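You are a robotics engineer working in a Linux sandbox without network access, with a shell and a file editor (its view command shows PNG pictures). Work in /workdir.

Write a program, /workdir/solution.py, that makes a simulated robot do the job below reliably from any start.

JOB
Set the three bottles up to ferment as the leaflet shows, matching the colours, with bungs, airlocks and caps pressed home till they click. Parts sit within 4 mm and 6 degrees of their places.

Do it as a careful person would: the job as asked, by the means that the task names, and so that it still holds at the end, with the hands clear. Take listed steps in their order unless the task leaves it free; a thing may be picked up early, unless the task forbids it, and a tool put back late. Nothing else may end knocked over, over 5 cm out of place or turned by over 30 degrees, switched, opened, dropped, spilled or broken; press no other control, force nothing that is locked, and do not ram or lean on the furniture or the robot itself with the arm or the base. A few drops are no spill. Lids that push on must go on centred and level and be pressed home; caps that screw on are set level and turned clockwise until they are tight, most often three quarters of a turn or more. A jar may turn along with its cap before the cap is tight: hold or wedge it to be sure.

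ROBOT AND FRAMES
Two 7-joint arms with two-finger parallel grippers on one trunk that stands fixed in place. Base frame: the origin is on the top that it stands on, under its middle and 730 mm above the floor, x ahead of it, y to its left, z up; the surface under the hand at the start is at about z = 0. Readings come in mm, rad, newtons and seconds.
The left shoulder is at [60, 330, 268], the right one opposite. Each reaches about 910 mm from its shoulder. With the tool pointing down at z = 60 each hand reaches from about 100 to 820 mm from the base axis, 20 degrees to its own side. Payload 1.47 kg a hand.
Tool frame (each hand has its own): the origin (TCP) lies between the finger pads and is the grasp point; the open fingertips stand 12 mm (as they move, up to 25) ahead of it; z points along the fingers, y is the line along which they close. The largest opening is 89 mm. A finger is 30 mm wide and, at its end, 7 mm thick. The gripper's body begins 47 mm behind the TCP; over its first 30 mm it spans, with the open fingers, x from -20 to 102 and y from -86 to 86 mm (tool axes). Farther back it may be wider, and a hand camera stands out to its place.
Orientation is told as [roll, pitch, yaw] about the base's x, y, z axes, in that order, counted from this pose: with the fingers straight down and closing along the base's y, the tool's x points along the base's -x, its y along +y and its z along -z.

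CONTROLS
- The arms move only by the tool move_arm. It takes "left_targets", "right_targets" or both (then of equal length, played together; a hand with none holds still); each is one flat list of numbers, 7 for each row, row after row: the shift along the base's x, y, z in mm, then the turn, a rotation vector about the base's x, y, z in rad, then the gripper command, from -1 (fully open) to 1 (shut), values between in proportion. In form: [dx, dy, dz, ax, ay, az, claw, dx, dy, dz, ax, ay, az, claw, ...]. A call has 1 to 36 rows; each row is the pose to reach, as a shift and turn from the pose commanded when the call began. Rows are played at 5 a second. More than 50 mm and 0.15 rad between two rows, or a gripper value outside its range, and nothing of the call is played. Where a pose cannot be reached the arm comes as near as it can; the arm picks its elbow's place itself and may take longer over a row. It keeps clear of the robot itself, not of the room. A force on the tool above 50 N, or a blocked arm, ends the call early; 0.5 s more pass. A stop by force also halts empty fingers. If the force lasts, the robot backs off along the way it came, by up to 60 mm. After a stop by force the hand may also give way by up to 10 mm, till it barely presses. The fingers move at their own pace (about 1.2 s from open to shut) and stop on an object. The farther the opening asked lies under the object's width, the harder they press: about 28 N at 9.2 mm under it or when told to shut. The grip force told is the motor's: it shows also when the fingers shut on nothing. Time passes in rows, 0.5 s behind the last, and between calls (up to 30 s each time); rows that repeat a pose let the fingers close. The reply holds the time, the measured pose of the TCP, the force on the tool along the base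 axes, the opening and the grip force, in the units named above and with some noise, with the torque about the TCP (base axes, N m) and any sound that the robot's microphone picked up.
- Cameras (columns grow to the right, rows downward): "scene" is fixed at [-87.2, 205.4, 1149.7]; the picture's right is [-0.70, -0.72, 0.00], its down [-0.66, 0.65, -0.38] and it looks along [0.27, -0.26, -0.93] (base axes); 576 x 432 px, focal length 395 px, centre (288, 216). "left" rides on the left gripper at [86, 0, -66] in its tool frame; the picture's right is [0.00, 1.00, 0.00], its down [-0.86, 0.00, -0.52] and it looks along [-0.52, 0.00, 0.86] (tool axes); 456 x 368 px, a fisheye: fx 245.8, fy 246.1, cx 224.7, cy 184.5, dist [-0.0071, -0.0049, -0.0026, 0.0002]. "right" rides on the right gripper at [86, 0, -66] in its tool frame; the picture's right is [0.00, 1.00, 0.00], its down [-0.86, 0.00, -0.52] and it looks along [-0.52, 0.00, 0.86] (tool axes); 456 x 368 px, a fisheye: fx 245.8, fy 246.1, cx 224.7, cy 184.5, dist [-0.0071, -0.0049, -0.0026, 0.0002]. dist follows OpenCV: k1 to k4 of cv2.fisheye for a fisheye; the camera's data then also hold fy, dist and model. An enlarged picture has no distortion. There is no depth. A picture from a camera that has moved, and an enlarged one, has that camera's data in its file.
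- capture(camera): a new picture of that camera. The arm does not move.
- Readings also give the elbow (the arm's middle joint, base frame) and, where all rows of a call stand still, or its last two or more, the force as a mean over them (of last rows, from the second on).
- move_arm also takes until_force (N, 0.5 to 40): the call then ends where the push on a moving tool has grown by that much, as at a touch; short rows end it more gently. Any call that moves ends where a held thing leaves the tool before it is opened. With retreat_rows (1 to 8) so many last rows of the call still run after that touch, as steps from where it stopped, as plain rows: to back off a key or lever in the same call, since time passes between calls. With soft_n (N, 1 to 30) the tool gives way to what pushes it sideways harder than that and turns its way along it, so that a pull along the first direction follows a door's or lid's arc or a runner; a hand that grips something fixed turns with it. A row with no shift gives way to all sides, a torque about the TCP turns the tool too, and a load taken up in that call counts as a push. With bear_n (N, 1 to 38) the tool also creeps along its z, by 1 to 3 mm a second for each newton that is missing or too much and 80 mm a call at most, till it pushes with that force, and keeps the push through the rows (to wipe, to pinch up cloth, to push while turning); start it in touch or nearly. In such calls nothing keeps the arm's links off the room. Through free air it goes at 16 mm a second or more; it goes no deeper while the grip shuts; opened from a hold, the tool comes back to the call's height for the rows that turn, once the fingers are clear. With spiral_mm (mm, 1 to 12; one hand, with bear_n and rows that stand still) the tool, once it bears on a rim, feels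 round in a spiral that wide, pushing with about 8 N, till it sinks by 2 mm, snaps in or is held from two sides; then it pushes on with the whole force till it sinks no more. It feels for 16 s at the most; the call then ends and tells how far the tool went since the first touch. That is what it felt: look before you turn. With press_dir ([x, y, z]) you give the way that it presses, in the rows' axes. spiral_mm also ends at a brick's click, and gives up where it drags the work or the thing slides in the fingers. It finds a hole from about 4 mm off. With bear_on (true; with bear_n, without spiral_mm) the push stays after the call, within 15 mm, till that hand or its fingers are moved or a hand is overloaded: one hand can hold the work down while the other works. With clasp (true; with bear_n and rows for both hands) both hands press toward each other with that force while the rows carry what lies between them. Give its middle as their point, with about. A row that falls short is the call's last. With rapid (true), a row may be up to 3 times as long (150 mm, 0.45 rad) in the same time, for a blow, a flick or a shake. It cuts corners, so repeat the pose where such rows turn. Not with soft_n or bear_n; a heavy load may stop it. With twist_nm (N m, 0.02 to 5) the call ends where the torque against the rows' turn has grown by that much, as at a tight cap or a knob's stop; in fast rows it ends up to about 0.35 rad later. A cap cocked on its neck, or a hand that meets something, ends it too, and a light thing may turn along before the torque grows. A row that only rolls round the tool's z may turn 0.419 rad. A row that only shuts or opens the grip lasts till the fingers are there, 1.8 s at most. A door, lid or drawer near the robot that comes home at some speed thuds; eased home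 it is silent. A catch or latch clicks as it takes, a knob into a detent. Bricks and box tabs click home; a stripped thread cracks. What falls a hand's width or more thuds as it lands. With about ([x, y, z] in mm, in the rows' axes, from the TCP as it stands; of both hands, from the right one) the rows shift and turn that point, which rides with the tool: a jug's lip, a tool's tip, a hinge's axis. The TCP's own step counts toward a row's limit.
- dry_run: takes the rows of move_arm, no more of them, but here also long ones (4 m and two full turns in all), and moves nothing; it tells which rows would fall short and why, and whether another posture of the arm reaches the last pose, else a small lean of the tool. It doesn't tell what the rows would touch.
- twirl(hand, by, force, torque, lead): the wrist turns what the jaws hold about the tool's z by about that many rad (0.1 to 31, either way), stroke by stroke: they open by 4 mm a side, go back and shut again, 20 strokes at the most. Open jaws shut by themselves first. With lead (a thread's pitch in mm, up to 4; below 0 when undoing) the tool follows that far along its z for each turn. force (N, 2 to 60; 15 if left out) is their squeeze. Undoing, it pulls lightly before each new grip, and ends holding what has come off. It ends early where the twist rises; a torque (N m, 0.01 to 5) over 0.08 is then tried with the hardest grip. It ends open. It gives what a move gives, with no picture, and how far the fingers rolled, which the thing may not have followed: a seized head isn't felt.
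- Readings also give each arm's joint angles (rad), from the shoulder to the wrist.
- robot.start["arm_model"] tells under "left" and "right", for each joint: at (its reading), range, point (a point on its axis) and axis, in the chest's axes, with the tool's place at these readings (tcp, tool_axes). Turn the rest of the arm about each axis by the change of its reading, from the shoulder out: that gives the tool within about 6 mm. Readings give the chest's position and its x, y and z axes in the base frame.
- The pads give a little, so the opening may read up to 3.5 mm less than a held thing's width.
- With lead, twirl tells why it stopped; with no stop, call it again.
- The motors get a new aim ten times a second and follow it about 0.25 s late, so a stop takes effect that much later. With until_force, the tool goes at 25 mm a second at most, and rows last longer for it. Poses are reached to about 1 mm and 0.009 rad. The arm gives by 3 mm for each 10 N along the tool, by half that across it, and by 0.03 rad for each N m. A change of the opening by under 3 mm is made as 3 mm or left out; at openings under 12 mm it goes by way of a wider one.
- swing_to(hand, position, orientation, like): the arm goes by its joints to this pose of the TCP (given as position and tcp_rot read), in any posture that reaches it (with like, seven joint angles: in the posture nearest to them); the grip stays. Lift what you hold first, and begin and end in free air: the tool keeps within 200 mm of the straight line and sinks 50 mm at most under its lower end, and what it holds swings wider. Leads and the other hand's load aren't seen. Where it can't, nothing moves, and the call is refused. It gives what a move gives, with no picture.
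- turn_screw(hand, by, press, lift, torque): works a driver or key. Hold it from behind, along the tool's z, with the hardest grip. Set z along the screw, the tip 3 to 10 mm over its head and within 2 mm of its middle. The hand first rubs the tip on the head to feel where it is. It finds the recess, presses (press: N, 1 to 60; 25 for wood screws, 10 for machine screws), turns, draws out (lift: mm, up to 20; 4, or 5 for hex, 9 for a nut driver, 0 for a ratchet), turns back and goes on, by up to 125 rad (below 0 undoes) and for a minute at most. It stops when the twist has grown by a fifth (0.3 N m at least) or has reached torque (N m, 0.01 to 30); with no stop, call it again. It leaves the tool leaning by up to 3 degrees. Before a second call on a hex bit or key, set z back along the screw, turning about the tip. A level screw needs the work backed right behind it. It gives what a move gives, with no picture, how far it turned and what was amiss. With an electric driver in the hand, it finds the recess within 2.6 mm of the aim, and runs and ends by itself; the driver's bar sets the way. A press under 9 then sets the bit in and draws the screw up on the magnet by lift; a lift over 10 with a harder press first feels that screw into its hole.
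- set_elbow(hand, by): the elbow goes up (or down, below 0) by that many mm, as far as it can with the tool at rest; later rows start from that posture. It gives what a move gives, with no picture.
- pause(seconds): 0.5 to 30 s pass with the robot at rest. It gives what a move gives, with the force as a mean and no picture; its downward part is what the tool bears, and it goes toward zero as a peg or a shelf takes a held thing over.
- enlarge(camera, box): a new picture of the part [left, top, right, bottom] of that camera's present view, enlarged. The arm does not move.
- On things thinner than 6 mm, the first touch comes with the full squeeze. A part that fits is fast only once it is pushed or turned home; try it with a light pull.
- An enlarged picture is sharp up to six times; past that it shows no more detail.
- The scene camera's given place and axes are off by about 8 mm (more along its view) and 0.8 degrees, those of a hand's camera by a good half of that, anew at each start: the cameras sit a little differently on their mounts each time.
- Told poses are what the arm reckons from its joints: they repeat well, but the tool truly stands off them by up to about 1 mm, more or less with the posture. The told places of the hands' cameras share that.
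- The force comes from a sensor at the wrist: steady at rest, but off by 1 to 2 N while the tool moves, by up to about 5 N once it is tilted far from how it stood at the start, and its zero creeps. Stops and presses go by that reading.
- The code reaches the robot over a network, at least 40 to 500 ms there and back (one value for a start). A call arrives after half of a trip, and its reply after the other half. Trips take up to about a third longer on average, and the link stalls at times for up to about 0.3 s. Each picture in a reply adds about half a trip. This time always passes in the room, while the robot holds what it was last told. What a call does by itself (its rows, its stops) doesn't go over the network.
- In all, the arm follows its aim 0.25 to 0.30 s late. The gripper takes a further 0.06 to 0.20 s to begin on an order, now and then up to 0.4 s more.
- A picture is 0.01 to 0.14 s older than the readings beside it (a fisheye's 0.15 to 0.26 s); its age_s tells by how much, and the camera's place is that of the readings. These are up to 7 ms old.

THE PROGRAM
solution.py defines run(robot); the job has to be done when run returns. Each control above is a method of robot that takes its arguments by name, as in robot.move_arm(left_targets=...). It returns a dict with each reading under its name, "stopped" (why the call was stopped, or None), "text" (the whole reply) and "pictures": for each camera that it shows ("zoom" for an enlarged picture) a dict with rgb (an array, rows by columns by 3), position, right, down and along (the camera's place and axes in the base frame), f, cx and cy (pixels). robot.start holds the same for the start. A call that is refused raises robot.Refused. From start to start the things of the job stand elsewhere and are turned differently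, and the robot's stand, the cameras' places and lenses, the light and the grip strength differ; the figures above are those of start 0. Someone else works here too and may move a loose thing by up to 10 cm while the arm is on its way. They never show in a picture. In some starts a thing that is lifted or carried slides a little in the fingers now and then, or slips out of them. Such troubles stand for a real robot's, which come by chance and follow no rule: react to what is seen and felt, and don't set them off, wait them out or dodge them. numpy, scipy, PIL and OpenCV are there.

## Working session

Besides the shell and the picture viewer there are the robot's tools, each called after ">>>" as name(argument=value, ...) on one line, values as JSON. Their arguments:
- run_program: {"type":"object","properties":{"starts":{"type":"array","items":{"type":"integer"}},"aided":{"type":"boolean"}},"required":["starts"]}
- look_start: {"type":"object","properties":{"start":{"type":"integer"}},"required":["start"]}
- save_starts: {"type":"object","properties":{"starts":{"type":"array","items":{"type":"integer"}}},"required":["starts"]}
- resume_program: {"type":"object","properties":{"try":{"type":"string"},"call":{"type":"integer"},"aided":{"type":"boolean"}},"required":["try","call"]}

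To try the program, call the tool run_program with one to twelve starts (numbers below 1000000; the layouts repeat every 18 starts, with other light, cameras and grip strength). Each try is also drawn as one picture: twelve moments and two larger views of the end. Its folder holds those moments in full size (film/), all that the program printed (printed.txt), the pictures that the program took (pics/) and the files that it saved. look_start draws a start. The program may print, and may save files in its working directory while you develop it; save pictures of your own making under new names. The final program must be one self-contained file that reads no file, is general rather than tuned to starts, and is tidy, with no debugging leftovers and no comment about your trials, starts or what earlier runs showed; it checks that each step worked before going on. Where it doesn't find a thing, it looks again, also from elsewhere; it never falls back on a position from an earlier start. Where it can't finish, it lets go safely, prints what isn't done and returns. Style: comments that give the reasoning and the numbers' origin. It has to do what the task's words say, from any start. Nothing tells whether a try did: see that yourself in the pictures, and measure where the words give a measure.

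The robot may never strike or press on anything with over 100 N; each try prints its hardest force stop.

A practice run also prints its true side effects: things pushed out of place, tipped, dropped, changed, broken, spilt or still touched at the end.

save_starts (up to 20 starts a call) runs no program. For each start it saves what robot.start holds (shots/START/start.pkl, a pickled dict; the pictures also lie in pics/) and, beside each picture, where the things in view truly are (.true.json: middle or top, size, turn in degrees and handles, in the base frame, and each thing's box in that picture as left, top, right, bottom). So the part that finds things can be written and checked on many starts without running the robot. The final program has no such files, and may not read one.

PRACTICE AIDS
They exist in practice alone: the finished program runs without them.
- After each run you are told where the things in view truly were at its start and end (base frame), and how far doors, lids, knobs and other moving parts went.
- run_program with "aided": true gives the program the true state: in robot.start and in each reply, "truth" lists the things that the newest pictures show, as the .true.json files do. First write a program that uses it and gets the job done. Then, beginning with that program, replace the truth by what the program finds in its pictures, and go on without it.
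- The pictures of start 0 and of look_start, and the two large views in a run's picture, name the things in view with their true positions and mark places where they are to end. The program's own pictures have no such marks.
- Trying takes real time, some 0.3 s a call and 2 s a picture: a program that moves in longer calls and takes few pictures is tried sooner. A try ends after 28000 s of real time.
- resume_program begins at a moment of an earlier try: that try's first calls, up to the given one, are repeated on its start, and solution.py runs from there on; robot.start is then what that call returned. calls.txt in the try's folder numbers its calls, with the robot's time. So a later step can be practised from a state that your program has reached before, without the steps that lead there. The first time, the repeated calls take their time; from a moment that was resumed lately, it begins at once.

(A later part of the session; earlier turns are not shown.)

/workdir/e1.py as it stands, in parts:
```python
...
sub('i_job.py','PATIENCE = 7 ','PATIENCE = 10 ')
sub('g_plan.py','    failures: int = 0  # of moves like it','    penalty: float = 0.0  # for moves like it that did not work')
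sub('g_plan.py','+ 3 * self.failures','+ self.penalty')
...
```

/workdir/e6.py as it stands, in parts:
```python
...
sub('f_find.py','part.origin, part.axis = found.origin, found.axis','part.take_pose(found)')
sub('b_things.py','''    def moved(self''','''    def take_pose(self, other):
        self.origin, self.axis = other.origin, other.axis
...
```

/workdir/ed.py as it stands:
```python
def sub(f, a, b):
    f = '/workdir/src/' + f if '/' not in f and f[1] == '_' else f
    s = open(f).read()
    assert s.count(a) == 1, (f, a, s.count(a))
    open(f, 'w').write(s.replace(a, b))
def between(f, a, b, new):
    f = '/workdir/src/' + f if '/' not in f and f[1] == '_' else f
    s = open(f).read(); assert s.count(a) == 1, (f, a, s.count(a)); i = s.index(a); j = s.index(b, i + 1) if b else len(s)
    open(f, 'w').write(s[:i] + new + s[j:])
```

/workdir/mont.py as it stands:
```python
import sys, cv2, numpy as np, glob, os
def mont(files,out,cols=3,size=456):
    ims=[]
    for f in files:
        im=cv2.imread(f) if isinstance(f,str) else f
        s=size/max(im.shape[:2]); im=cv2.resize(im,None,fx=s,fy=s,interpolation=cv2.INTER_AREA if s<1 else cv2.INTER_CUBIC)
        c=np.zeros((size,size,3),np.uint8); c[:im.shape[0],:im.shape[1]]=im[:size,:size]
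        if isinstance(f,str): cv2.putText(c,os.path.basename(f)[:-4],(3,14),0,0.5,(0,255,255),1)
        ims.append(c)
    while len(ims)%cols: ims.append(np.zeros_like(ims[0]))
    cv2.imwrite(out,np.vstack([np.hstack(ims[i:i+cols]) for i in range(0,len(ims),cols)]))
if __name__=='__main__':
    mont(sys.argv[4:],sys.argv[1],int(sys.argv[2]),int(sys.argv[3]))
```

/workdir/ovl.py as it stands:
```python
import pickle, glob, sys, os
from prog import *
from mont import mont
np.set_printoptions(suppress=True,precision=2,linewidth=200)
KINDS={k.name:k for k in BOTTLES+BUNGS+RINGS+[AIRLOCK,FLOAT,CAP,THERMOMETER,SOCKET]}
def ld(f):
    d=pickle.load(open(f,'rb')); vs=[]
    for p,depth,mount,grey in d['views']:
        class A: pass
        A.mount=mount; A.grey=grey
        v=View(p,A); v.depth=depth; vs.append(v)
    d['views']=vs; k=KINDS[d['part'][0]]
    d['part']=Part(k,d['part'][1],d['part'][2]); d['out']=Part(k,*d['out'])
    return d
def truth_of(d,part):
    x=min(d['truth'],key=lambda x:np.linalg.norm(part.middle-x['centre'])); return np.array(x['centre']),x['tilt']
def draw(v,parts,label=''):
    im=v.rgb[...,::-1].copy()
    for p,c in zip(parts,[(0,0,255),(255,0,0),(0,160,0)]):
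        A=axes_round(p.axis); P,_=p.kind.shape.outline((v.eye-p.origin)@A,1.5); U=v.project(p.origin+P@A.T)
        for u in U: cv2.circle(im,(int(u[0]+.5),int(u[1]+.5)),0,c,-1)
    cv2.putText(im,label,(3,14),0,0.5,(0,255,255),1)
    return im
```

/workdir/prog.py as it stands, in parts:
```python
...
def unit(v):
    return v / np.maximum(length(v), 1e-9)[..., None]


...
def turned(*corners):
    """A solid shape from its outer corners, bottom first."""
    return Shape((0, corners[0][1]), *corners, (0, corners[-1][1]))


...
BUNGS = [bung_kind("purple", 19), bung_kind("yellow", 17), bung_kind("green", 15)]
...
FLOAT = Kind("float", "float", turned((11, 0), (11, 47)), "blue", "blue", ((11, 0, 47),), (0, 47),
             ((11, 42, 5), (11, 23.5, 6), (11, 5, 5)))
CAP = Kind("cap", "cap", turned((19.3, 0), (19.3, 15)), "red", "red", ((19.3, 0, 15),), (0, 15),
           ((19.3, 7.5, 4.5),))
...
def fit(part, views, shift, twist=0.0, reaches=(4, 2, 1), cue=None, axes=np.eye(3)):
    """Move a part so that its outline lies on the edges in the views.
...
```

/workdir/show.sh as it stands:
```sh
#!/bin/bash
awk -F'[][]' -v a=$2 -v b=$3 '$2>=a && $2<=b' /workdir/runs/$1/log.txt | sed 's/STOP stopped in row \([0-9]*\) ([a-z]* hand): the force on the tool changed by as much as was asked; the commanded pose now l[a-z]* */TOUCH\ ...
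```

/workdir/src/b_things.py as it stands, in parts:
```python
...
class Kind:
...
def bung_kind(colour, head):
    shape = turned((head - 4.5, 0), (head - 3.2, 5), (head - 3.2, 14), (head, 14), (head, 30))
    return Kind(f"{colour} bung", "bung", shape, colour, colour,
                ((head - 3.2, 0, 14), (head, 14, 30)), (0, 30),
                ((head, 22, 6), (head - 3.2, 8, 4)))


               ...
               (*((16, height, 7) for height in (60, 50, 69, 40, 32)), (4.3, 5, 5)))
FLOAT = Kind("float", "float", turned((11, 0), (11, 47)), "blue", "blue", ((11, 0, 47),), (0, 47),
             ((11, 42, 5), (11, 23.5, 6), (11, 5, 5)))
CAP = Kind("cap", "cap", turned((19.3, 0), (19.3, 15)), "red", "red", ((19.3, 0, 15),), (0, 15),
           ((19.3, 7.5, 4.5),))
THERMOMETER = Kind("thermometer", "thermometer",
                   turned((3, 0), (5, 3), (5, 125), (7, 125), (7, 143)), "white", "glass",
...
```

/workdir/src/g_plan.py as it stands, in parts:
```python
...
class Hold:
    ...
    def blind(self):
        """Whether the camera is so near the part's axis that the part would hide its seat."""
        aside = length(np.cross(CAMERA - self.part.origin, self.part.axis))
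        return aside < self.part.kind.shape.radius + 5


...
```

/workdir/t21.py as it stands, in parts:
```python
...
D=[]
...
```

View /workdir/v.png

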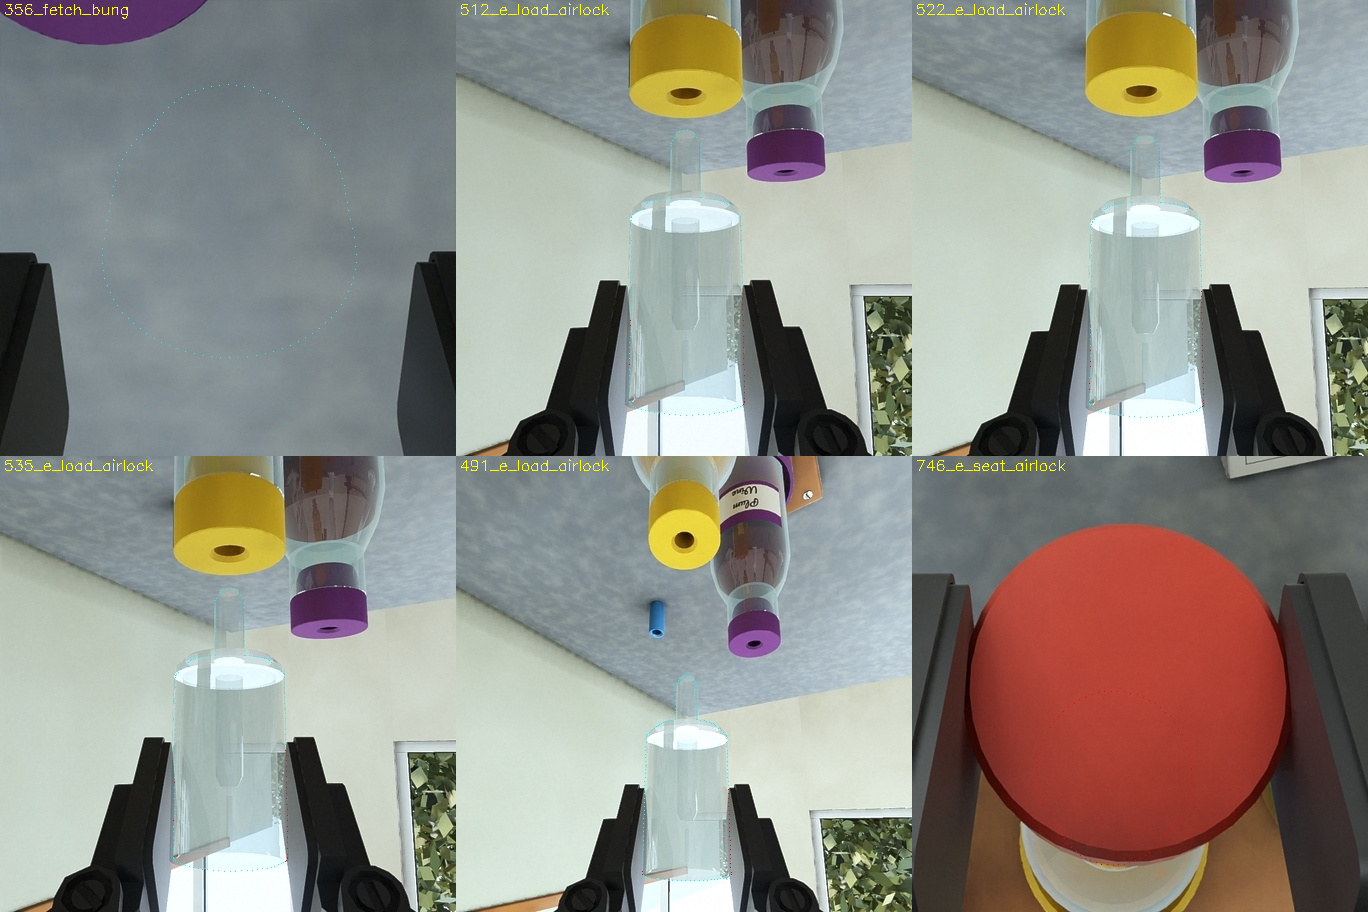

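```bash
cd /workdir; cat > t27.py <<'EOF'
import re,glob
n=0
for f in sorted(glob.glob('runs/02*/log.txt')):
    L=[l for l in open(f) if 'FIT measure_load' in l]
    for a,b in zip(L[::2],L[1::2]):
        sa,sb=(float(re.search(r'sup (\S+)',x)[1]) for x in (a,b)); n+=1
        if sb>sa+0.1:
            t=lambda x:re.sub(r'\s+',' ',x.split('|')[-1].strip())
            print(f[5:-8],a.split()[0],re.search(r'load (.*?) sup',a)[1],sa,sb,re.sub(r'\s+',' ',re.search(r'd=.*?dang=\S+',b)[0]),'tilt',re.search(r'tilt=(\S+)',b)[1],'|',t(a)[3:],'|',t(b)[3:])
print(n)
EOF
python3 t27.py | cut -c1-210
```

```text
020_start0 [227] yellow bung 0.72 0.84 d=[-1.4 -0. -1.5] dang=1.5 tilt 1.4 | yellow bung [-1.2 0.4 -0.6] tilt 0 | yellow bung [-2.3 -0.1 -1.9] tilt 0
020_start200 [269] plum bottle 0.67 0.96 d=[ 0. -0.9 0.4] dang=2.0 tilt 2.0 | plum wine bottle [ 0.5 0.5 -0.8] tilt 1 | plum wine bottle [ 0.3 0. -0.2] tilt 1
020_start202 [144] cider bottle 0.73 0.91 d=[-1.6 -0.3 0.2] dang=2.0 tilt 1.8 | cider bottle [1.1 0.6 0.6] tilt 1 | cider bottle [-0.1 0.3 1. ] tilt 1
020_start202 [513] cap 0.61 0.85 d=[ 0.5 -0.1 0. ] dang=3.0 tilt 3.6 | dust cap [ 0.5 -1.1 0.2] tilt 4 | dust cap [ 0.8 -1.2 0.2] tilt 4
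020_start205 [424] airlock 0.74 0.86 d=[-2.1 -0.3 0.5] dang=3.4 tilt 3.7 | airlock [-0.1 0.5 0.6] tilt 1 | airlock [-1.5 -0.5 0.7] tilt 1
020_start205 [647] airlock 0.87 1.0 d=[ 0.2 -0.1 1.9] dang=0.1 tilt 91.5 | airlock [ 0.2 -0.2 0. ] tilt 90 | airlock [ 0.2 -0.3 1.5] tilt 90
020_start205 [653] airlock 0.75 0.91 d=[ 0.6 -0.4 -1.5] dang=1.5 tilt 88.4 | airlock [-0.2 0.5 3.7] tilt 84 | airlock [-0. 0.2 2.5] tilt 84
020_start205 [802] cap 0.05 0.83 d=[-0.9 -0.5 4. ] dang=1.2 tilt 1.3 | dust cap [-0.1 -0.5 -4.8] tilt 0 | dust cap [-0.9 -1. -0.8] tilt 0
020_start215 [149] gooseberry bottle 0.81 0.92 d=[ 0.3 0.1 -3.7] dang=0.6 tilt 0.7 | gooseberry wine bottle [ 0.3 -0.5 6.2] tilt 0 | gooseberry wine bottle [ 0.4 -0.4 2.7] tilt 0
020_start215 [160] gooseberry bottle 0.82 0.95 d=[-0. -0.5 -4.6] dang=0.9 tilt 1.1 | gooseberry wine bottle [0.5 0. 5.9] tilt 1 | gooseberry wine bottle [ 0.3 -0.1 1.5] tilt 1
020_start215 [200] yellow bung 0.69 0.86 d=[ 1.9 1.8 -1.5] dang=0.2 tilt 0.3 | yellow bung [ 0.9 0.8 -0.6] tilt 0 | yellow bung [ 2.1 2.6 -2.2] tilt 0
020_start215 [202] yellow bung 0.79 0.94 d=[-1.3 -1.4 1.4] dang=0.0 tilt 0.3 | yellow bung [ 2.5 2.2 -2. ] tilt 0 | yellow bung [ 1.4 1. -0.9] tilt 0
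020_start215 [250] green bung 0.55 0.67 d=[-1.1 -1.8 -0.4] dang=0.6 tilt 0.6 | green bung [-0.1 0.6 0.4] tilt 0 | green bung [-1.1 -0.5 -0.5] tilt 0
020_start215 [343] airlock 0.79 0.95 d=[ 0.6 -0.6 -1.7] dang=2.0 tilt 88.1 | airlock [0.4 0.5 1.8] tilt 88 | airlock [0.6 0.1 0.6] tilt 88
021_start300 [228] cap 0.39 0.83 d=[0.7 1.5 0.5] dang=0.3 tilt 89.6 | dust cap [-0.9 -0.3 -0.7] tilt 90 | dust cap [-0.3 0.9 -0.1] tilt 90
021_start300 [311] yellow bung 0.6 0.77 d=[-0.3 -1. 1. ] dang=0.6 tilt 90.6 | yellow bung [ 0. 0.2 -0.6] tilt 90 | yellow bung [-0.3 -0.7 -0.1] tilt 90
021_start303 [351] thermometer 0.85 0.98 d=[-0.3 0.7 -2.2] dang=3.5 tilt 93.3 | thermometer [0.4 0.4 1.9] tilt 90 | thermometer [ 0.2 1.1 -0.3] tilt 90
023_start300 [547] green bung 0.62 0.74 d=[ 0.7 -1.1 -1.4] dang=1.5 tilt 1.4 | green bung [-1.2 0.4 -0. ] tilt 0 | green bung [-0.4 -0.4 -1.2] tilt 0
023_start300 [617] yellow bung 0.2 0.8 d=[0.2 1.2 1.4] dang=0.2 tilt 90.2 | yellow bung [-0.8 0.7 -0.9] tilt 90 | yellow bung [-0.7 1.9 0.2] tilt 90
023_start300 [906] float 0.8 0.91 d=[-0.8 0.2 -0.6] dang=1.7 tilt 1.7 | airlock float [-0.8 1. -0.3] tilt 0 | airlock float [-0.8 1. -0.9] tilt 0
023_start300 [910] float 0.74 0.88 d=[-0.7 0.2 -0.2] dang=1.9 tilt 2.2 | airlock float [ 0.3 0.8 -0.8] tilt 0 | airlock float [-0.2 0.9 -0.9] tilt 0
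023_start300 [978] cap 0.67 0.79 d=[0.2 0.1 0.4] dang=3.9 tilt 3.3 | dust cap [-0.4 0.5 -0.5] tilt 5 | dust cap [-0.4 0.6 -0.4] tilt 5
023_start300 [1079] cap 0.59 0.88 d=[-1. 0.2 -0.5] dang=2.7 tilt 92.7 | dust cap [-0.6 0.3 -0.8] tilt 90 | dust cap [-1.4 0.3 -1.3] tilt 90
024_start301 [290] gooseberry bottle 0.43 0.98 d=[-1.4 -4. 0. ] dang=5.0 tilt 5.3 | airlock [-83.8 7.7 157. ] tilt 91 | airlock [-85.1 3.3 157.6] tilt 91
024_start301 [308] purple bung 0.7 0.87 d=[ 0.1 -1.9 -1.7] dang=1.1 tilt 1.1 | purple bung [-0.6 -0.9 82. ] tilt 0 | purple bung [-0. -2.4 80.4] tilt 0
024_start301 [340] yellow bung 0.82 0.92 d=[ 0.5 -1.2 -1.4] dang=0.8 tilt 0.8 | yellow bung [ 1.8 -1.5 84.7] tilt 0 | yellow bung [ 2.1 -2.3 83.4] tilt 0
024_start301 [344] yellow bung 0.8 0.93 d=[-0. -0.9 -1.8] dang=1.0 tilt 1.1 | purple bung [104.4 -44.7 230.1] tilt 0 | purple bung [104.3 -45.6 228.5] tilt 0
024_start301 [705] float 0.74 0.92 d=[ 0.1 -0.5 -0.8] dang=2.5 tilt 2.4 | airlock float [-2. -0.9 72.9] tilt 89 | airlock float [-2.2 -0.9 72. ] tilt 89
024_start301 [1019] thermometer 0.76 0.88 d=[-0.5 -0.1 1.8] dang=1.2 tilt 1.3 | thermometer [ 1.7 -1.3 0.4] tilt 0 | thermometer [ 1.5 -1.1 2. ] tilt 0
024_start306 [292] plum bottle 0.8 0.93 d=[ 0.1 -0.9 -0.7] dang=0.4 tilt 0.5 | plum wine bottle [ 0.1 -1.1 1.1] tilt 0 | plum wine bottle [ 0.2 -1.6 0.2] tilt 0
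024_start306 [414] purple bung 0.68 0.82 d=[-0.1 -1.1 -1.6] dang=1.0 tilt 1.1 | purple bung [-0.4 0.3 -0.7] tilt 0 | purple bung [-0.3 -0.7 -2. ] tilt 0
024_start306 [607] float 0.71 0.98 d=[ 0.2 -0.2 -2. ] dang=2.5 tilt 2.5 | airlock float [-0.3 -1.2 2.6] tilt 0 | airlock float [-0.1 -1.2 0.7] tilt 0
024_start309 [274] yellow bung 0.72 0.88 d=[ 1.3 -0.1 -1.8] dang=1.0 tilt 0.9 | yellow bung [-0.1 0.1 -0.5] tilt 0 | yellow bung [ 1.2 0.2 -2.1] tilt 0
024_start309 [347] green bung 0.41 0.74 d=[-0.3 -1.5 0.4] dang=1.9 tilt 73.5 | green bung [-0.2 -0.2 0.1] tilt 74 | green bung [-0.5 -1.6 0.3] tilt 74
024_start312 [165] gooseberry bottle 0.42 0.77 d=[-2.5 -0.3 -0.5] dang=3.0 tilt 3.5 | gooseberry wine bottle [2.8 1.6 0.6] tilt 3 | gooseberry wine bottle [0.8 1. 0. ] tilt 3
024_start312 [182] purple bung 0.65 0.76 d=[-1.7 -0.2 -0.9] dang=0.6 tilt 0.4 | purple bung [-0.5 -0.5 0.1] tilt 0 | purple bung [-2. -0.5 -0.9] tilt 0
024_start314 [227] purple bung 0.7 0.82 d=[-1.8 -0.5 -1.1] dang=0.4 tilt 0.5 | purple bung [-0.2 -0.3 0.2] tilt 0 | purple bung [-1.6 -0.2 -0.9] tilt 0
025_start313 [126] airlock 0.52 0.65 d=[-0.1 1.2 -2.8] dang=3.8 tilt 93.8 | airlock [-0.2 -0.5 0.3] tilt 89 | airlock [-0. 1.1 -2.4] tilt 89
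025_start313 [190] cider bottle 0.36 0.79 d=[ 4.2 0. -1.7] dang=3.2 tilt 2.9 | cider bottle [-3.6 0.5 2. ] tilt 3 | cider bottle [0.5 0.7 0.5] tilt 3
025_start313 [243] green bung 0.59 0.78 d=[ 0.1 -0.3 -1.5] dang=0.9 tilt 1.0 | green bung [ 0.5 -1. 0.1] tilt 0 | green bung [ 0.5 -1.4 -1.3] tilt 0
025_start313 [269] purple bung 0.65 0.82 d=[-0. -1.6 -1.7] dang=0.8 tilt 0.9 | purple bung [ 0.5 -0.1 -0.2] tilt 0 | purple bung [ 0.5 -1.3 -1.8] tilt 0
025_start313 [432] float 0.38 0.93 d=[-1.2 0.9 1.9] dang=0.6 tilt 0.9 | airlock float [-0.3 0.2 -3.9] tilt 1 | airlock float [-1.4 0.2 -2. ] tilt 1
025_start313 [452] float 0.46 0.9 d=[-0.2 0.3 2.1] dang=0.6 tilt 0.8 | airlock float [-0.1 -0.2 -2.9] tilt 1 | airlock float [-0.2 -0.2 -0.8] tilt 1
025_start313 [505] cap 0.44 0.83 d=[0.1 1.1 1.2] dang=6.1 tilt 6.0 | dust cap [ 0.2 -0.9 -1.6] tilt 11 | dust cap [ 0.2 -0.1 -0.3] tilt 11
025_start313 [512] cap 0.7 0.84 d=[-0. -0.8 -1.3] dang=1.7 tilt 1.5 | dust cap [-0.3 0. -0.3] tilt 2 | dust cap [-0.4 -0.6 -1.4] tilt 2
025_start313 [516] cap 0.59 0.87 d=[0. 0.6 1.1] dang=4.1 tilt 4.0 | dust cap [-0. -0.8 -1.3] tilt 8 | dust cap [-0. -0.2 -0.4] tilt 8
025_start319 [190] purple bung 0.64 0.78 d=[ 1.7 0.6 -1.1] dang=0.4 tilt 0.4 | purple bung [ 1.4 0.8 -0. ] tilt 0 | purple bung [ 2.8 0.8 -1.2] tilt 0
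025_start319 [354] airlock 0.35 0.53 d=[5.7 1. 0. ] dang=3.0 tilt 3.4 | airlock [ 0.4 -0.4 -0.3] tilt 1 | airlock [ 5.8 -0. -0.7] tilt 1
025_start320 [256] purple bung 0.69 0.88 d=[-1.4 2.3 -1.4] dang=0.2 tilt 0.3 | purple bung [ 0.6 1.3 -0.3] tilt 0 | purple bung [-1. 2.8 -1.9] tilt 0
025_start320 [261] purple bung 0.7 0.89 d=[ 1.8 -0.2 1.7] dang=0.3 tilt 0.2 | purple bung [-2.2 0.5 -1.9] tilt 0 | purple bung [-0.6 0. -0.7] tilt 0
025_start320 [285] yellow bung 0.71 0.89 d=[-1.4 1.2 -1.2] dang=1.3 tilt 1.4 | yellow bung [0. 0.6 0.2] tilt 0 | yellow bung [-1.3 1.3 -1.1] tilt 0
025_start320 [402] green bung 0.67 0.78 d=[ 0.6 -0.7 -1.2] dang=1.1 tilt 88.8 | green bung [ 0.1 -0.7 0.4] tilt 90 | green bung [ 1. -1.2 -0.6] tilt 90
025_start320 [462] airlock 0.43 0.54 d=[-0.1 0.4 2. ] dang=3.2 tilt 2.9 | airlock [ 0.8 -0.3 -0.4] tilt 1 | airlock [ 0.6 -0. 1.5] tilt 1
025_start320 [619] airlock 0.56 0.69 d=[ 0.1 0.4 -2.7] dang=1.1 tilt 91.2 | airlock [ 0.5 -0.2 -0.1] tilt 91 | airlock [ 1. 0.2 -2.6] tilt 91
025_start320 [673] float 0.58 0.74 d=[ 0. -0.3 -0.6] dang=1.8 tilt 1.8 | airlock float [0.2 0.5 0.8] tilt 0 | airlock float [0.2 0.5 0.1] tilt 0
025_start322 [864] cap 0.57 0.81 d=[-0.2 0.1 0.7] dang=4.7 tilt 4.8 | dust cap [ 0.1 0.3 -1. ] tilt 7 | dust cap [-0. 0.2 -0.5] tilt 7
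025_start323 [417] green bung 0.68 0.8 d=[-0.6 -1.2 -1.2] dang=0.4 tilt 0.3 | gooseberry wine bottle [ -0.4 -0.5 148.1] tilt 0 | gooseberry wine bottle [ -0.7 -1.8 147.1] tilt 0
025_start323 [491] airlock 0.59 0.81 d=[1.4 3.4 0.3] dang=5.7 tilt 5.7 | cider bottle [ -1. -1.2 200.2] tilt 0 | cider bottle [ 0.5 1.9 200.2] tilt 0
025_start323 [904] float 0.79 0.9 d=[-0.5 0.5 -0.3] dang=1.8 tilt 1.8 | airlock float [0.5 0.2 0.3] tilt 0 | airlock float [0.4 0.7 0.2] tilt 0
025_start323 [951] cap 0.62 0.85 d=[0.1 0.5 0.8] dang=4.6 tilt 4.6 | dust cap [ 0.3 -1.1 -0.6] tilt 7 | dust cap [ 0.4 -0.8 0. ] tilt 7
880
```

```bash
cd /workdir; export OMP_NUM_THREADS=1; cat > t28.py <<'EOF'
# shape variants, judged by how far a free fit moves a held part from the truth along the line of sight
from ovl import *
fam=sys.argv[1]; D=[]
for f in sorted(glob.glob(f'runs/02[045]*/ov/*load_{fam}_b.pkl'))[::2]:
    d=ld(f)
    if not d['truth']: continue
    c,t=truth_of(d,d['part'])
    if np.linalg.norm(c-d['part'].middle)<3 and t<2: D.append((d,c))
print(len(D))
def bung(dr,ch):
    for k,h in zip(BUNGS,(19,17,15)): k.shape=turned((h-4.5,0),(h-3.2,5),(h-3.2,14),(h+dr,14),(h+dr,30-ch),(h+dr-ch,30)) if ch else turned((h-4.5,0),(h-3.2,5),(h-3.2,14),(h+dr,14),(h+dr,30))
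def cap(dr,ch): CAP.shape=turned((19.3+dr,0),(19.3+dr,15-ch),(19.3+dr-ch,15)) if ch else turned((19.3+dr,0),(19.3+dr,15))
def float_(dr,ch): FLOAT.shape=turned((11+dr,0),(11+dr,47-ch),(11+dr-ch,47)) if ch else turned((11+dr,0),(11+dr,47))
for v in sys.argv[2:]:
    dict(bung=bung,cap=cap,float=float_)[fam](*eval(v)); R=[]
    for d,c in D:
        o,s=fit(d['part'],d['views'],*d['a'],**d['k']); o0,s0=fit(d['part'],d['views'],0.7,(0.005,0.01,0.005),(1.5,0.8),*d['a'][3:])
        R.append((s0,s,(o.middle-c)@unit(c-d['views'][0].eye)))
    R=np.array(R); print(v,'stiff %.2f free %.2f gain>0.12: %d depth bias %.2f sd %.2f'%(R[:,0].mean(),R[:,1].mean(),(R[:,1]>R[:,0]+.12).sum(),R[:,2].mean(),R[:,2].std()))
EOF
(python3 t28.py bung 0,0 0,0.7 0,1.2 -0.2,0 -0.2,0.7 -0.4,0 -0.4,0.7 > o1.txt 2>&1 & (python3 t28.py cap 0,0 0,0.7 0,1.3 -0.2,0 0.2,0.7 0.2,1.3;  python3 t28.py float 0,0 0,0.7 0,1.3 -0.2,0 0.2,0.7) > o2.txt 2>&1; wait); cat o1.txt o2.txt | cut -c1-200
```

```text
45
0,0 stiff 0.83 free 0.87 gain>0.12: 6 depth bias 1.21 sd 0.87
0,0.7 stiff 0.83 free 0.88 gain>0.12: 6 depth bias 0.45 sd 1.03
0,1.2 stiff 0.79 free 0.88 gain>0.12: 14 depth bias -0.10 sd 1.19
-0.2,0 stiff 0.83 free 0.88 gain>0.12: 7 depth bias 0.82 sd 1.03
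-0.2,0.7 stiff 0.81 free 0.88 gain>0.12: 9 depth bias 0.07 sd 1.23
-0.4,0 stiff 0.81 free 0.88 gain>0.12: 10 depth bias 0.45 sd 1.21
-0.4,0.7 stiff 0.77 free 0.89 gain>0.12: 14 depth bias -0.35 sd 1.41
54
0,0 stiff 0.84 free 0.84 gain>0.12: 0 depth bias 0.84 sd 0.78
0,0.7 stiff 0.84 free 0.85 gain>0.12: 0 depth bias 0.02 sd 0.67
0,1.3 stiff 0.77 free 0.85 gain>0.12: 12 depth bias -0.70 sd 0.63
-0.2,0 stiff 0.82 free 0.83 gain>0.12: 2 depth bias -0.01 sd 0.83
0.2,0.7 stiff 0.86 free 0.86 gain>0.12: 0 depth bias 0.89 sd 0.61
0.2,1.3 stiff 0.85 free 0.86 gain>0.12: 0 depth bias 0.17 sd 0.57
39
0,0 stiff 0.91 free 0.93 gain>0.12: 1 depth bias 0.57 sd 0.70
0,0.7 stiff 0.92 free 0.92 gain>0.12: 0 depth bias 0.27 sd 0.68
0,1.3 stiff 0.90 free 0.92 gain>0.12: 3 depth bias 0.00 sd 0.67
-0.2,0 stiff 0.90 free 0.91 gain>0.12: 0 depth bias -0.28 sd 0.69
0.2,0.7 stiff 0.93 free 0.93 gain>0.12: 0 depth bias 1.24 sd 0.68
```

```bash
cd /workdir; python3 - <<'EOF'
from ed import *
sub('g_plan.py','''        return aside < self.part.kind.shape.radius + 5
''','''        overhang = 9 if self.part.kind is CAP else 0  # only a cap is wider than its seat
        return aside < self.part.kind.shape.radius + 5 + overhang
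''')
sub('b_things.py','''    shape = turned((head - 4.5, 0), (head - 3.2, 5), (head - 3.2, 14), (head, 14), (head, 30))
''','''    shape = turned((head - 4.5, 0), (head - 3.2, 5), (head - 3.2, 14), (head, 14), (head, 29.3),
                   (head - 0.7, 30))
''')
sub('b_things.py','''FLOAT = Kind("float", "float", turned((11, 0), (11, 47)), "blue", "blue", ((11, 0, 47),), (0, 47),
             ((11, 42, 5), (11, 23.5, 6), (11, 5, 5)))
CAP = Kind("cap", "cap", turned((19.3, 0), (19.3, 15)), "red", "red", ((19.3, 0, 15),), (0, 15),
           ((19.3, 7.5, 4.5),))
''','''FLOAT = Kind("float", "float", turned((11, 0), (11, 46.3), (10.3, 47)), "blue", "blue",
             ((11, 0, 47),), (0, 47), ((11, 42, 5), (11, 23.5, 6), (11, 5, 5)))
CAP = Kind("cap", "cap", turned((19.3, 0), (19.3, 14.3), (18.6, 15)), "red", "red",
           ((19.3, 0, 15),), (0, 15), ((19.3, 7.5, 4.5),))
''')
EOF
./show.sh 025_start313 318 332 200 | grep -v review | head -20; grep -A6 "^32[456] " runs/025_start313/calls.txt | cut -c1-200 | head; ./show.sh 025_start320 468 475 220 | head; ./show.sh 025_start313 500 520 150 | grep -v "seat" | head -30
```

```text
[318] L swing to [492.5 252.3 355. ] at [493.1 251. 354.9] w=13.6 g=0.0 F=[-0.4, 0.4, 0.0] 
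[319] L swing to [431.8 502.5 402.5] at [431. 501.7 402.6] w=13.6 g=0.1 F=[-0.4, 0.6, -0.4] 
[320] L swing to [250.2 659.2 450. ] at [251. 659. 450.] w=13.6 g=0.0 F=[-0.2, 0.9, -0.1] 
[320] REFUSED swing_to swing_to was refused: it found no way there; nothing moved
[321] R swing to [ 277.6 -337.7 278.4] at [ 277.5 -337.3 278.6] w=40.8 g=0.0 F=[0.2, 0.4, 0.3] 
[321] REFUSED swing_to swing_to was refused: it found no way there; nothing moved
[322] R swing to [ 233.5 -306.1 193.2] at [ 233.1 -305.6 192.7] w=40.8 g=0.1 F=[0.1, 0.5, 0.7] 
[322] REFUSED swing_to swing_to was refused: it found no way there; nothing moved
[323] R move [-36.5 -13.2 -67.8] rot 26.6 at [ 200.6 -318.3 131.6] w=40.8 g=0.1 F=[0.1, 0.8, 0.9] 
[326] R move [ -1. -0.4 -42.1] rot 1.6 at [ 200.8 -318.3 129.6] w=40.8 g=0.1 F=[0.2, 0.7, 0.7] 
[326] MISHAP in fetch the right arm fell short of a pose
[329] == recover 3s None
[329] == next_move 18s left airlock [499.2 -35.7 16. ] -> 0 [390.2 105.3 201.5] cost 11.6 head/tilt [array([-150., 30.]), array([ 75., -60.])] contact 60 hc 0.0
[331] R swing to [ 264.8 -473.3 480. ] at [ 264.6 -473.2 479.7] w=88.7 g=0.1 F=[0.3, 0.5, 0.2] 
[332] L swing to [532.2 425.6 288.2] at [533.1 424.2 287.8] w=41.1 g=0.0 F=[-0.1, 0.2, 0.4] 
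324 494.0 s move_arm
325 494.1 s capture
326 495.1 s move_arm
327 497.1 s move_arm
328 498.3 s move_arm
329 500.1 s move_arm
330 520.2 s move_arm
331 523.8 s swing_to
332 526.0 s swing_to
[469] R swing to [ 390.9 -104.7 307. ] at [ 390.4 -104.3 306.7] w=14.1 g=0.0 F=[0.3, 0.4, 0.1] 
[470] R move [ 0. -0. -38.] at [ 390.3 -104.8 268.7] w=14.1 g=0.1 F=[0.1, 0.5, 0.2] 
[471] R move [ 0. 0. -38.] uf=22 at [ 392.5 -104. 265.8] w=14.1 g=0.3 F=[-0.6, -0.3, 1.5] STOP stopped in row 11 (right hand): the force on the tool changed by as much as was asked; the commanded pose now 
[472] R move [-1.5 -0.7 3.2] rot 0.3 at [ 389.7 -105.6 268.3] w=14.1 g=0.0 F=[0.2, 0.4, 0.1] 
[473] R move [ 0. 0. -38.] uf=33 at [ 393.5 -102.7 264.4] w=14.1 g=0.0 F=[1.2, 0.8, 1.1] STOP stopped in row 20 (right hand): the force on the tool passed its limit at 50 N (the readings are from after th HEARD snap
[474] R move [ 0. 0. 42.6] at [ 392.9 -103.1 306.8] w=14.1 g=0.1 F=[0.3, 0.3, 0.1] 
[474] == press 13s None
[474] == next_move 8s right airlock [ 254.8 -218. 16.1] -> 0 [390.8 105.7 201.5] cost 10.5 head/tilt [array([158., 45.]), array([-45., -45.])] contact 60 hc 0.0
[500] R move [ 0.3 0.7 -50.9] at [ 389.7 -104.1 278. ] w=38.8 g=23.0 F=[0.5, 0.8, 0.4] 
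[501] FIT measure_load cap sup 0.84 d=[-0.1 -0.1 0.1] dang=0.0 o=[ 389.4 -104.5 250.7] tilt=0.2 | vs dust cap [ 0.4 -0.5 -0.8] tilt 0
[501] FIT measure_load cap sup 0.85 d=[-0.1 -0.3 -0.1] dang=0.5 o=[ 389.4 -104.7 250.5] tilt=0.3 | vs dust cap [ 0.4 -0.7 -1. ] tilt 0
[502] R move [ 0.1 0. -7.7] at [ 390. -103.9 269.9] w=38.8 g=23.1 F=[-0.1, 1.1, 0.7] 
[503] R move [ 0. 0. -14.6] uf=5 at [ 390.3 -103.6 264.3] w=38.8 g=23.1 F=[0.0, 1.0, 0.6] TOUCH5 
[504] R move [-0.5 -0.5 14. ] at [ 389.4 -104.7 278.3] w=38.8 g=23.5 F=[0.1, 1.1, 0.6] 
[505] FIT measure_load cap sup 0.44 d=[ 0.1 0.2 -0.1] dang=0.0 o=[ 389.2 -104.9 250.9] tilt=0.1 | vs dust cap [ 0.2 -0.9 -1.6] tilt 11
[505] FIT measure_load cap sup 0.83 d=[0.1 1.1 1.2] dang=6.1 o=[ 389.2 -104.8 252.2] tilt=6.0 | vs dust cap [ 0.2 -0.1 -0.3] tilt 11
[506] R move [ 0.1 -2.8 -9.3] rot 5.9 at [ 390.1 -107.6 268.9] w=38.8 g=23.5 F=[-0.4, 0.8, 0.6] 
[507] R move [-0.4 0.1 0. ] at [ 389.1 -106.9 268.8] w=38.8 g=23.8 F=[0.1, 0.7, 0.7] 
[508] R move [ 0.2 -0.3 0.1] at [ 389.1 -106.9 268.8] w=38.8 g=23.2 F=[-0.2, 0.7, 0.5] 
[509] R move [ 0.2 -0.3 0.1] at [ 389.7 -108.4 268.7] w=38.8 g=23.4 F=[-0.1, 0.8, 0.5] 
[510] R move [ 0. 0. -14.7] uf=5 at [ 390. -107.7 266.3] w=38.8 g=23.6 F=[-0.1, 1.0, 0.6] TOUCH4 
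[511] R move [-0.6 0.4 10.7] at [ 388.7 -107.3 277.4] w=38.8 g=23.0 F=[0.0, 0.7, 0.4] 
[512] FIT measure_load cap sup 0.70 d=[ 0. -0.2 -0.2] dang=0.1 o=[ 388.7 -105. 251.2] tilt=0.4 | vs dust cap [-0.3 0. -0.3] tilt 2
[512] FIT measure_load cap sup 0.84 d=[-0. -0.8 -1.3] dang=1.7 o=[ 388.7 -105.4 250.1] tilt=1.5 | vs dust cap [-0.4 -0.6 -1.4] tilt 2
[513] R move [ 0.9 2.6 -7.1] rot 1.5 at [ 389.6 -104.8 269.9] w=38.8 g=23.2 F=[-0.1, 0.6, 0.7] 
[514] R move [ 0. 0. -14.6] uf=5 at [ 390.2 -104.8 264.1] w=38.8 g=23.4 F=[-0.2, 1.1, 0.7] TOUCH5 
[515] R move [-0.5 -1.1 14.2] at [ 389.2 -106. 279.4] w=38.8 g=23.4 F=[0.1, 1.0, 0.7] 
[516] FIT measure_load cap sup 0.59 d=[0. 0.1 0.1] dang=0.1 o=[ 388.9 -104.8 252.2] tilt=0.3 | vs dust cap [-0. -0.8 -1.3] tilt 8
[516] FIT measure_load cap sup 0.87 d=[0. 0.6 1.1] dang=4.1 o=[ 388.9 -104.8 253.2] tilt=4.0 | vs dust cap [-0. -0.2 -0.4] tilt 8
[517] R move [ 0.4 -2.5 -10.3] rot 4.0 at [ 389.4 -108.4 268.7] w=38.8 g=22.9 F=[-0.1, 1.0, 0.8] 
[518] R move [ 0. 0. -14.6] uf=5 at [ 389.7 -107.9 257.9] w=38.8 g=23.2 F=[0.2, 0.9, 1.4] TOUCH5 
[518] == insert 27s None
[520] R move [ 0. 0. 71.1] at [ 389.7 -108.7 329. ] w=47.9 g=0.0 F=[-0.2, 1.1, 0.7] 
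```

```bash
cd /workdir; cat > t29.py <<'EOF'
import re,glob,collections,sys
R=collections.defaultdict(collections.Counter); P=collections.defaultdict(collections.Counter); C=collections.defaultdict(collections.Counter)
for f in sorted(sum((glob.glob(f'runs/{g}/log.txt') for g in sys.argv[1:]),[])):
    for l in open(f):
        m=re.search(r'next_move \d+s \w+ (.*?) \[',l)
        if m: kind=m[1].split()[-1]; n=0; p=0; c=0
        if 'uf=5 ' in l: n+=1
        if re.search('uf=(22|33|40) ',l): p+=1
        if 'FIT check_placed' in l: c+=1
        if '== insert' in l: R[kind][n]+=1
        if 'MISHAP in insert' in l: R[kind]['fail']+=1
        if '== press' in l: P[kind][p]+=1; p=0
        if '== check_placed' in l: C[kind][c]+=1; c=0
for k in R: print(k,'descents',dict(R[k]),'pushes',dict(P[k]),'looks',dict(C[k]))
EOF
python3 t29.py '02[0-9]*'
```

```text
bottle descents {1: 47, 3: 1} pushes {} looks {1: 43, 2: 5}
bung descents {2: 3, 1: 45, 'fail': 1} pushes {1: 23, 2: 25} looks {1: 48, 5: 1}
airlock descents {1: 44, 3: 3, 'fail': 1} pushes {2: 30, 1: 15, 3: 1} looks {1: 45, 2: 2}
float descents {1: 42} pushes {} looks {1: 41, 3: 1}
cap descents {2: 9, 1: 23, 4: 7, 5: 1, 6: 1, 'fail': 2, 7: 1} pushes {1: 35, 2: 7} looks {1: 43, 3: 1}
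thermometer descents {1: 14} pushes {} looks {1: 10, 2: 2, 3: 2}
```

```bash
cd /workdir; ls; wc -l src/*.py; ls runs | tail -20
```

```text
__pycache__
build.py
cam0.py
col0.py
dl.py
e1.py
e2.py
e3.py
e4.py
e5.py
e6.py
e7.py
ed.py
exp.py
fit0.py
kin0.py
lib0.py
m1.py
mont.py
mounts.pkl
o1.txt
o2.txt
ovl.py
pics
prog.py
runs
shots
show.sh
shw.py
solution.py
src
src_v1
start0
stl.py
sup.py
sv.py
t1.py
t10.py
t11.py
t12.py
t13.py
t14.py
t15.py
t16.py
t17.py
t18.py
t19.py
t2.py
t20.py
t21.py
t22.py
t23.py
t24.py
t25.py
t26.py
t27.py
t28.py
t29.py
t3.py
t4.py
t5.py
t6.py
t7.py
t8.py
t9.py
tail_col.py
tail_dev.py
tail_dry.py
tail_exp.py
tw.py
v
v.png
    99 src/a_base.py
   197 src/b_things.py
   258 src/c_view.py
   288 src/d_arm.py
   219 src/e_world.py
   333 src/f_find.py
   380 src/g_plan.py
   224 src/h_look.py
   355 src/i_job.py
  2353 total
019_start1
020_start0
020_start200
020_start202
020_start205
020_start215
021_start300
021_start303
022_start300
023_start300
024_start301
024_start306
024_start309
024_start312
024_start314
025_start313
025_start319
025_start320
025_start322
025_start323
```

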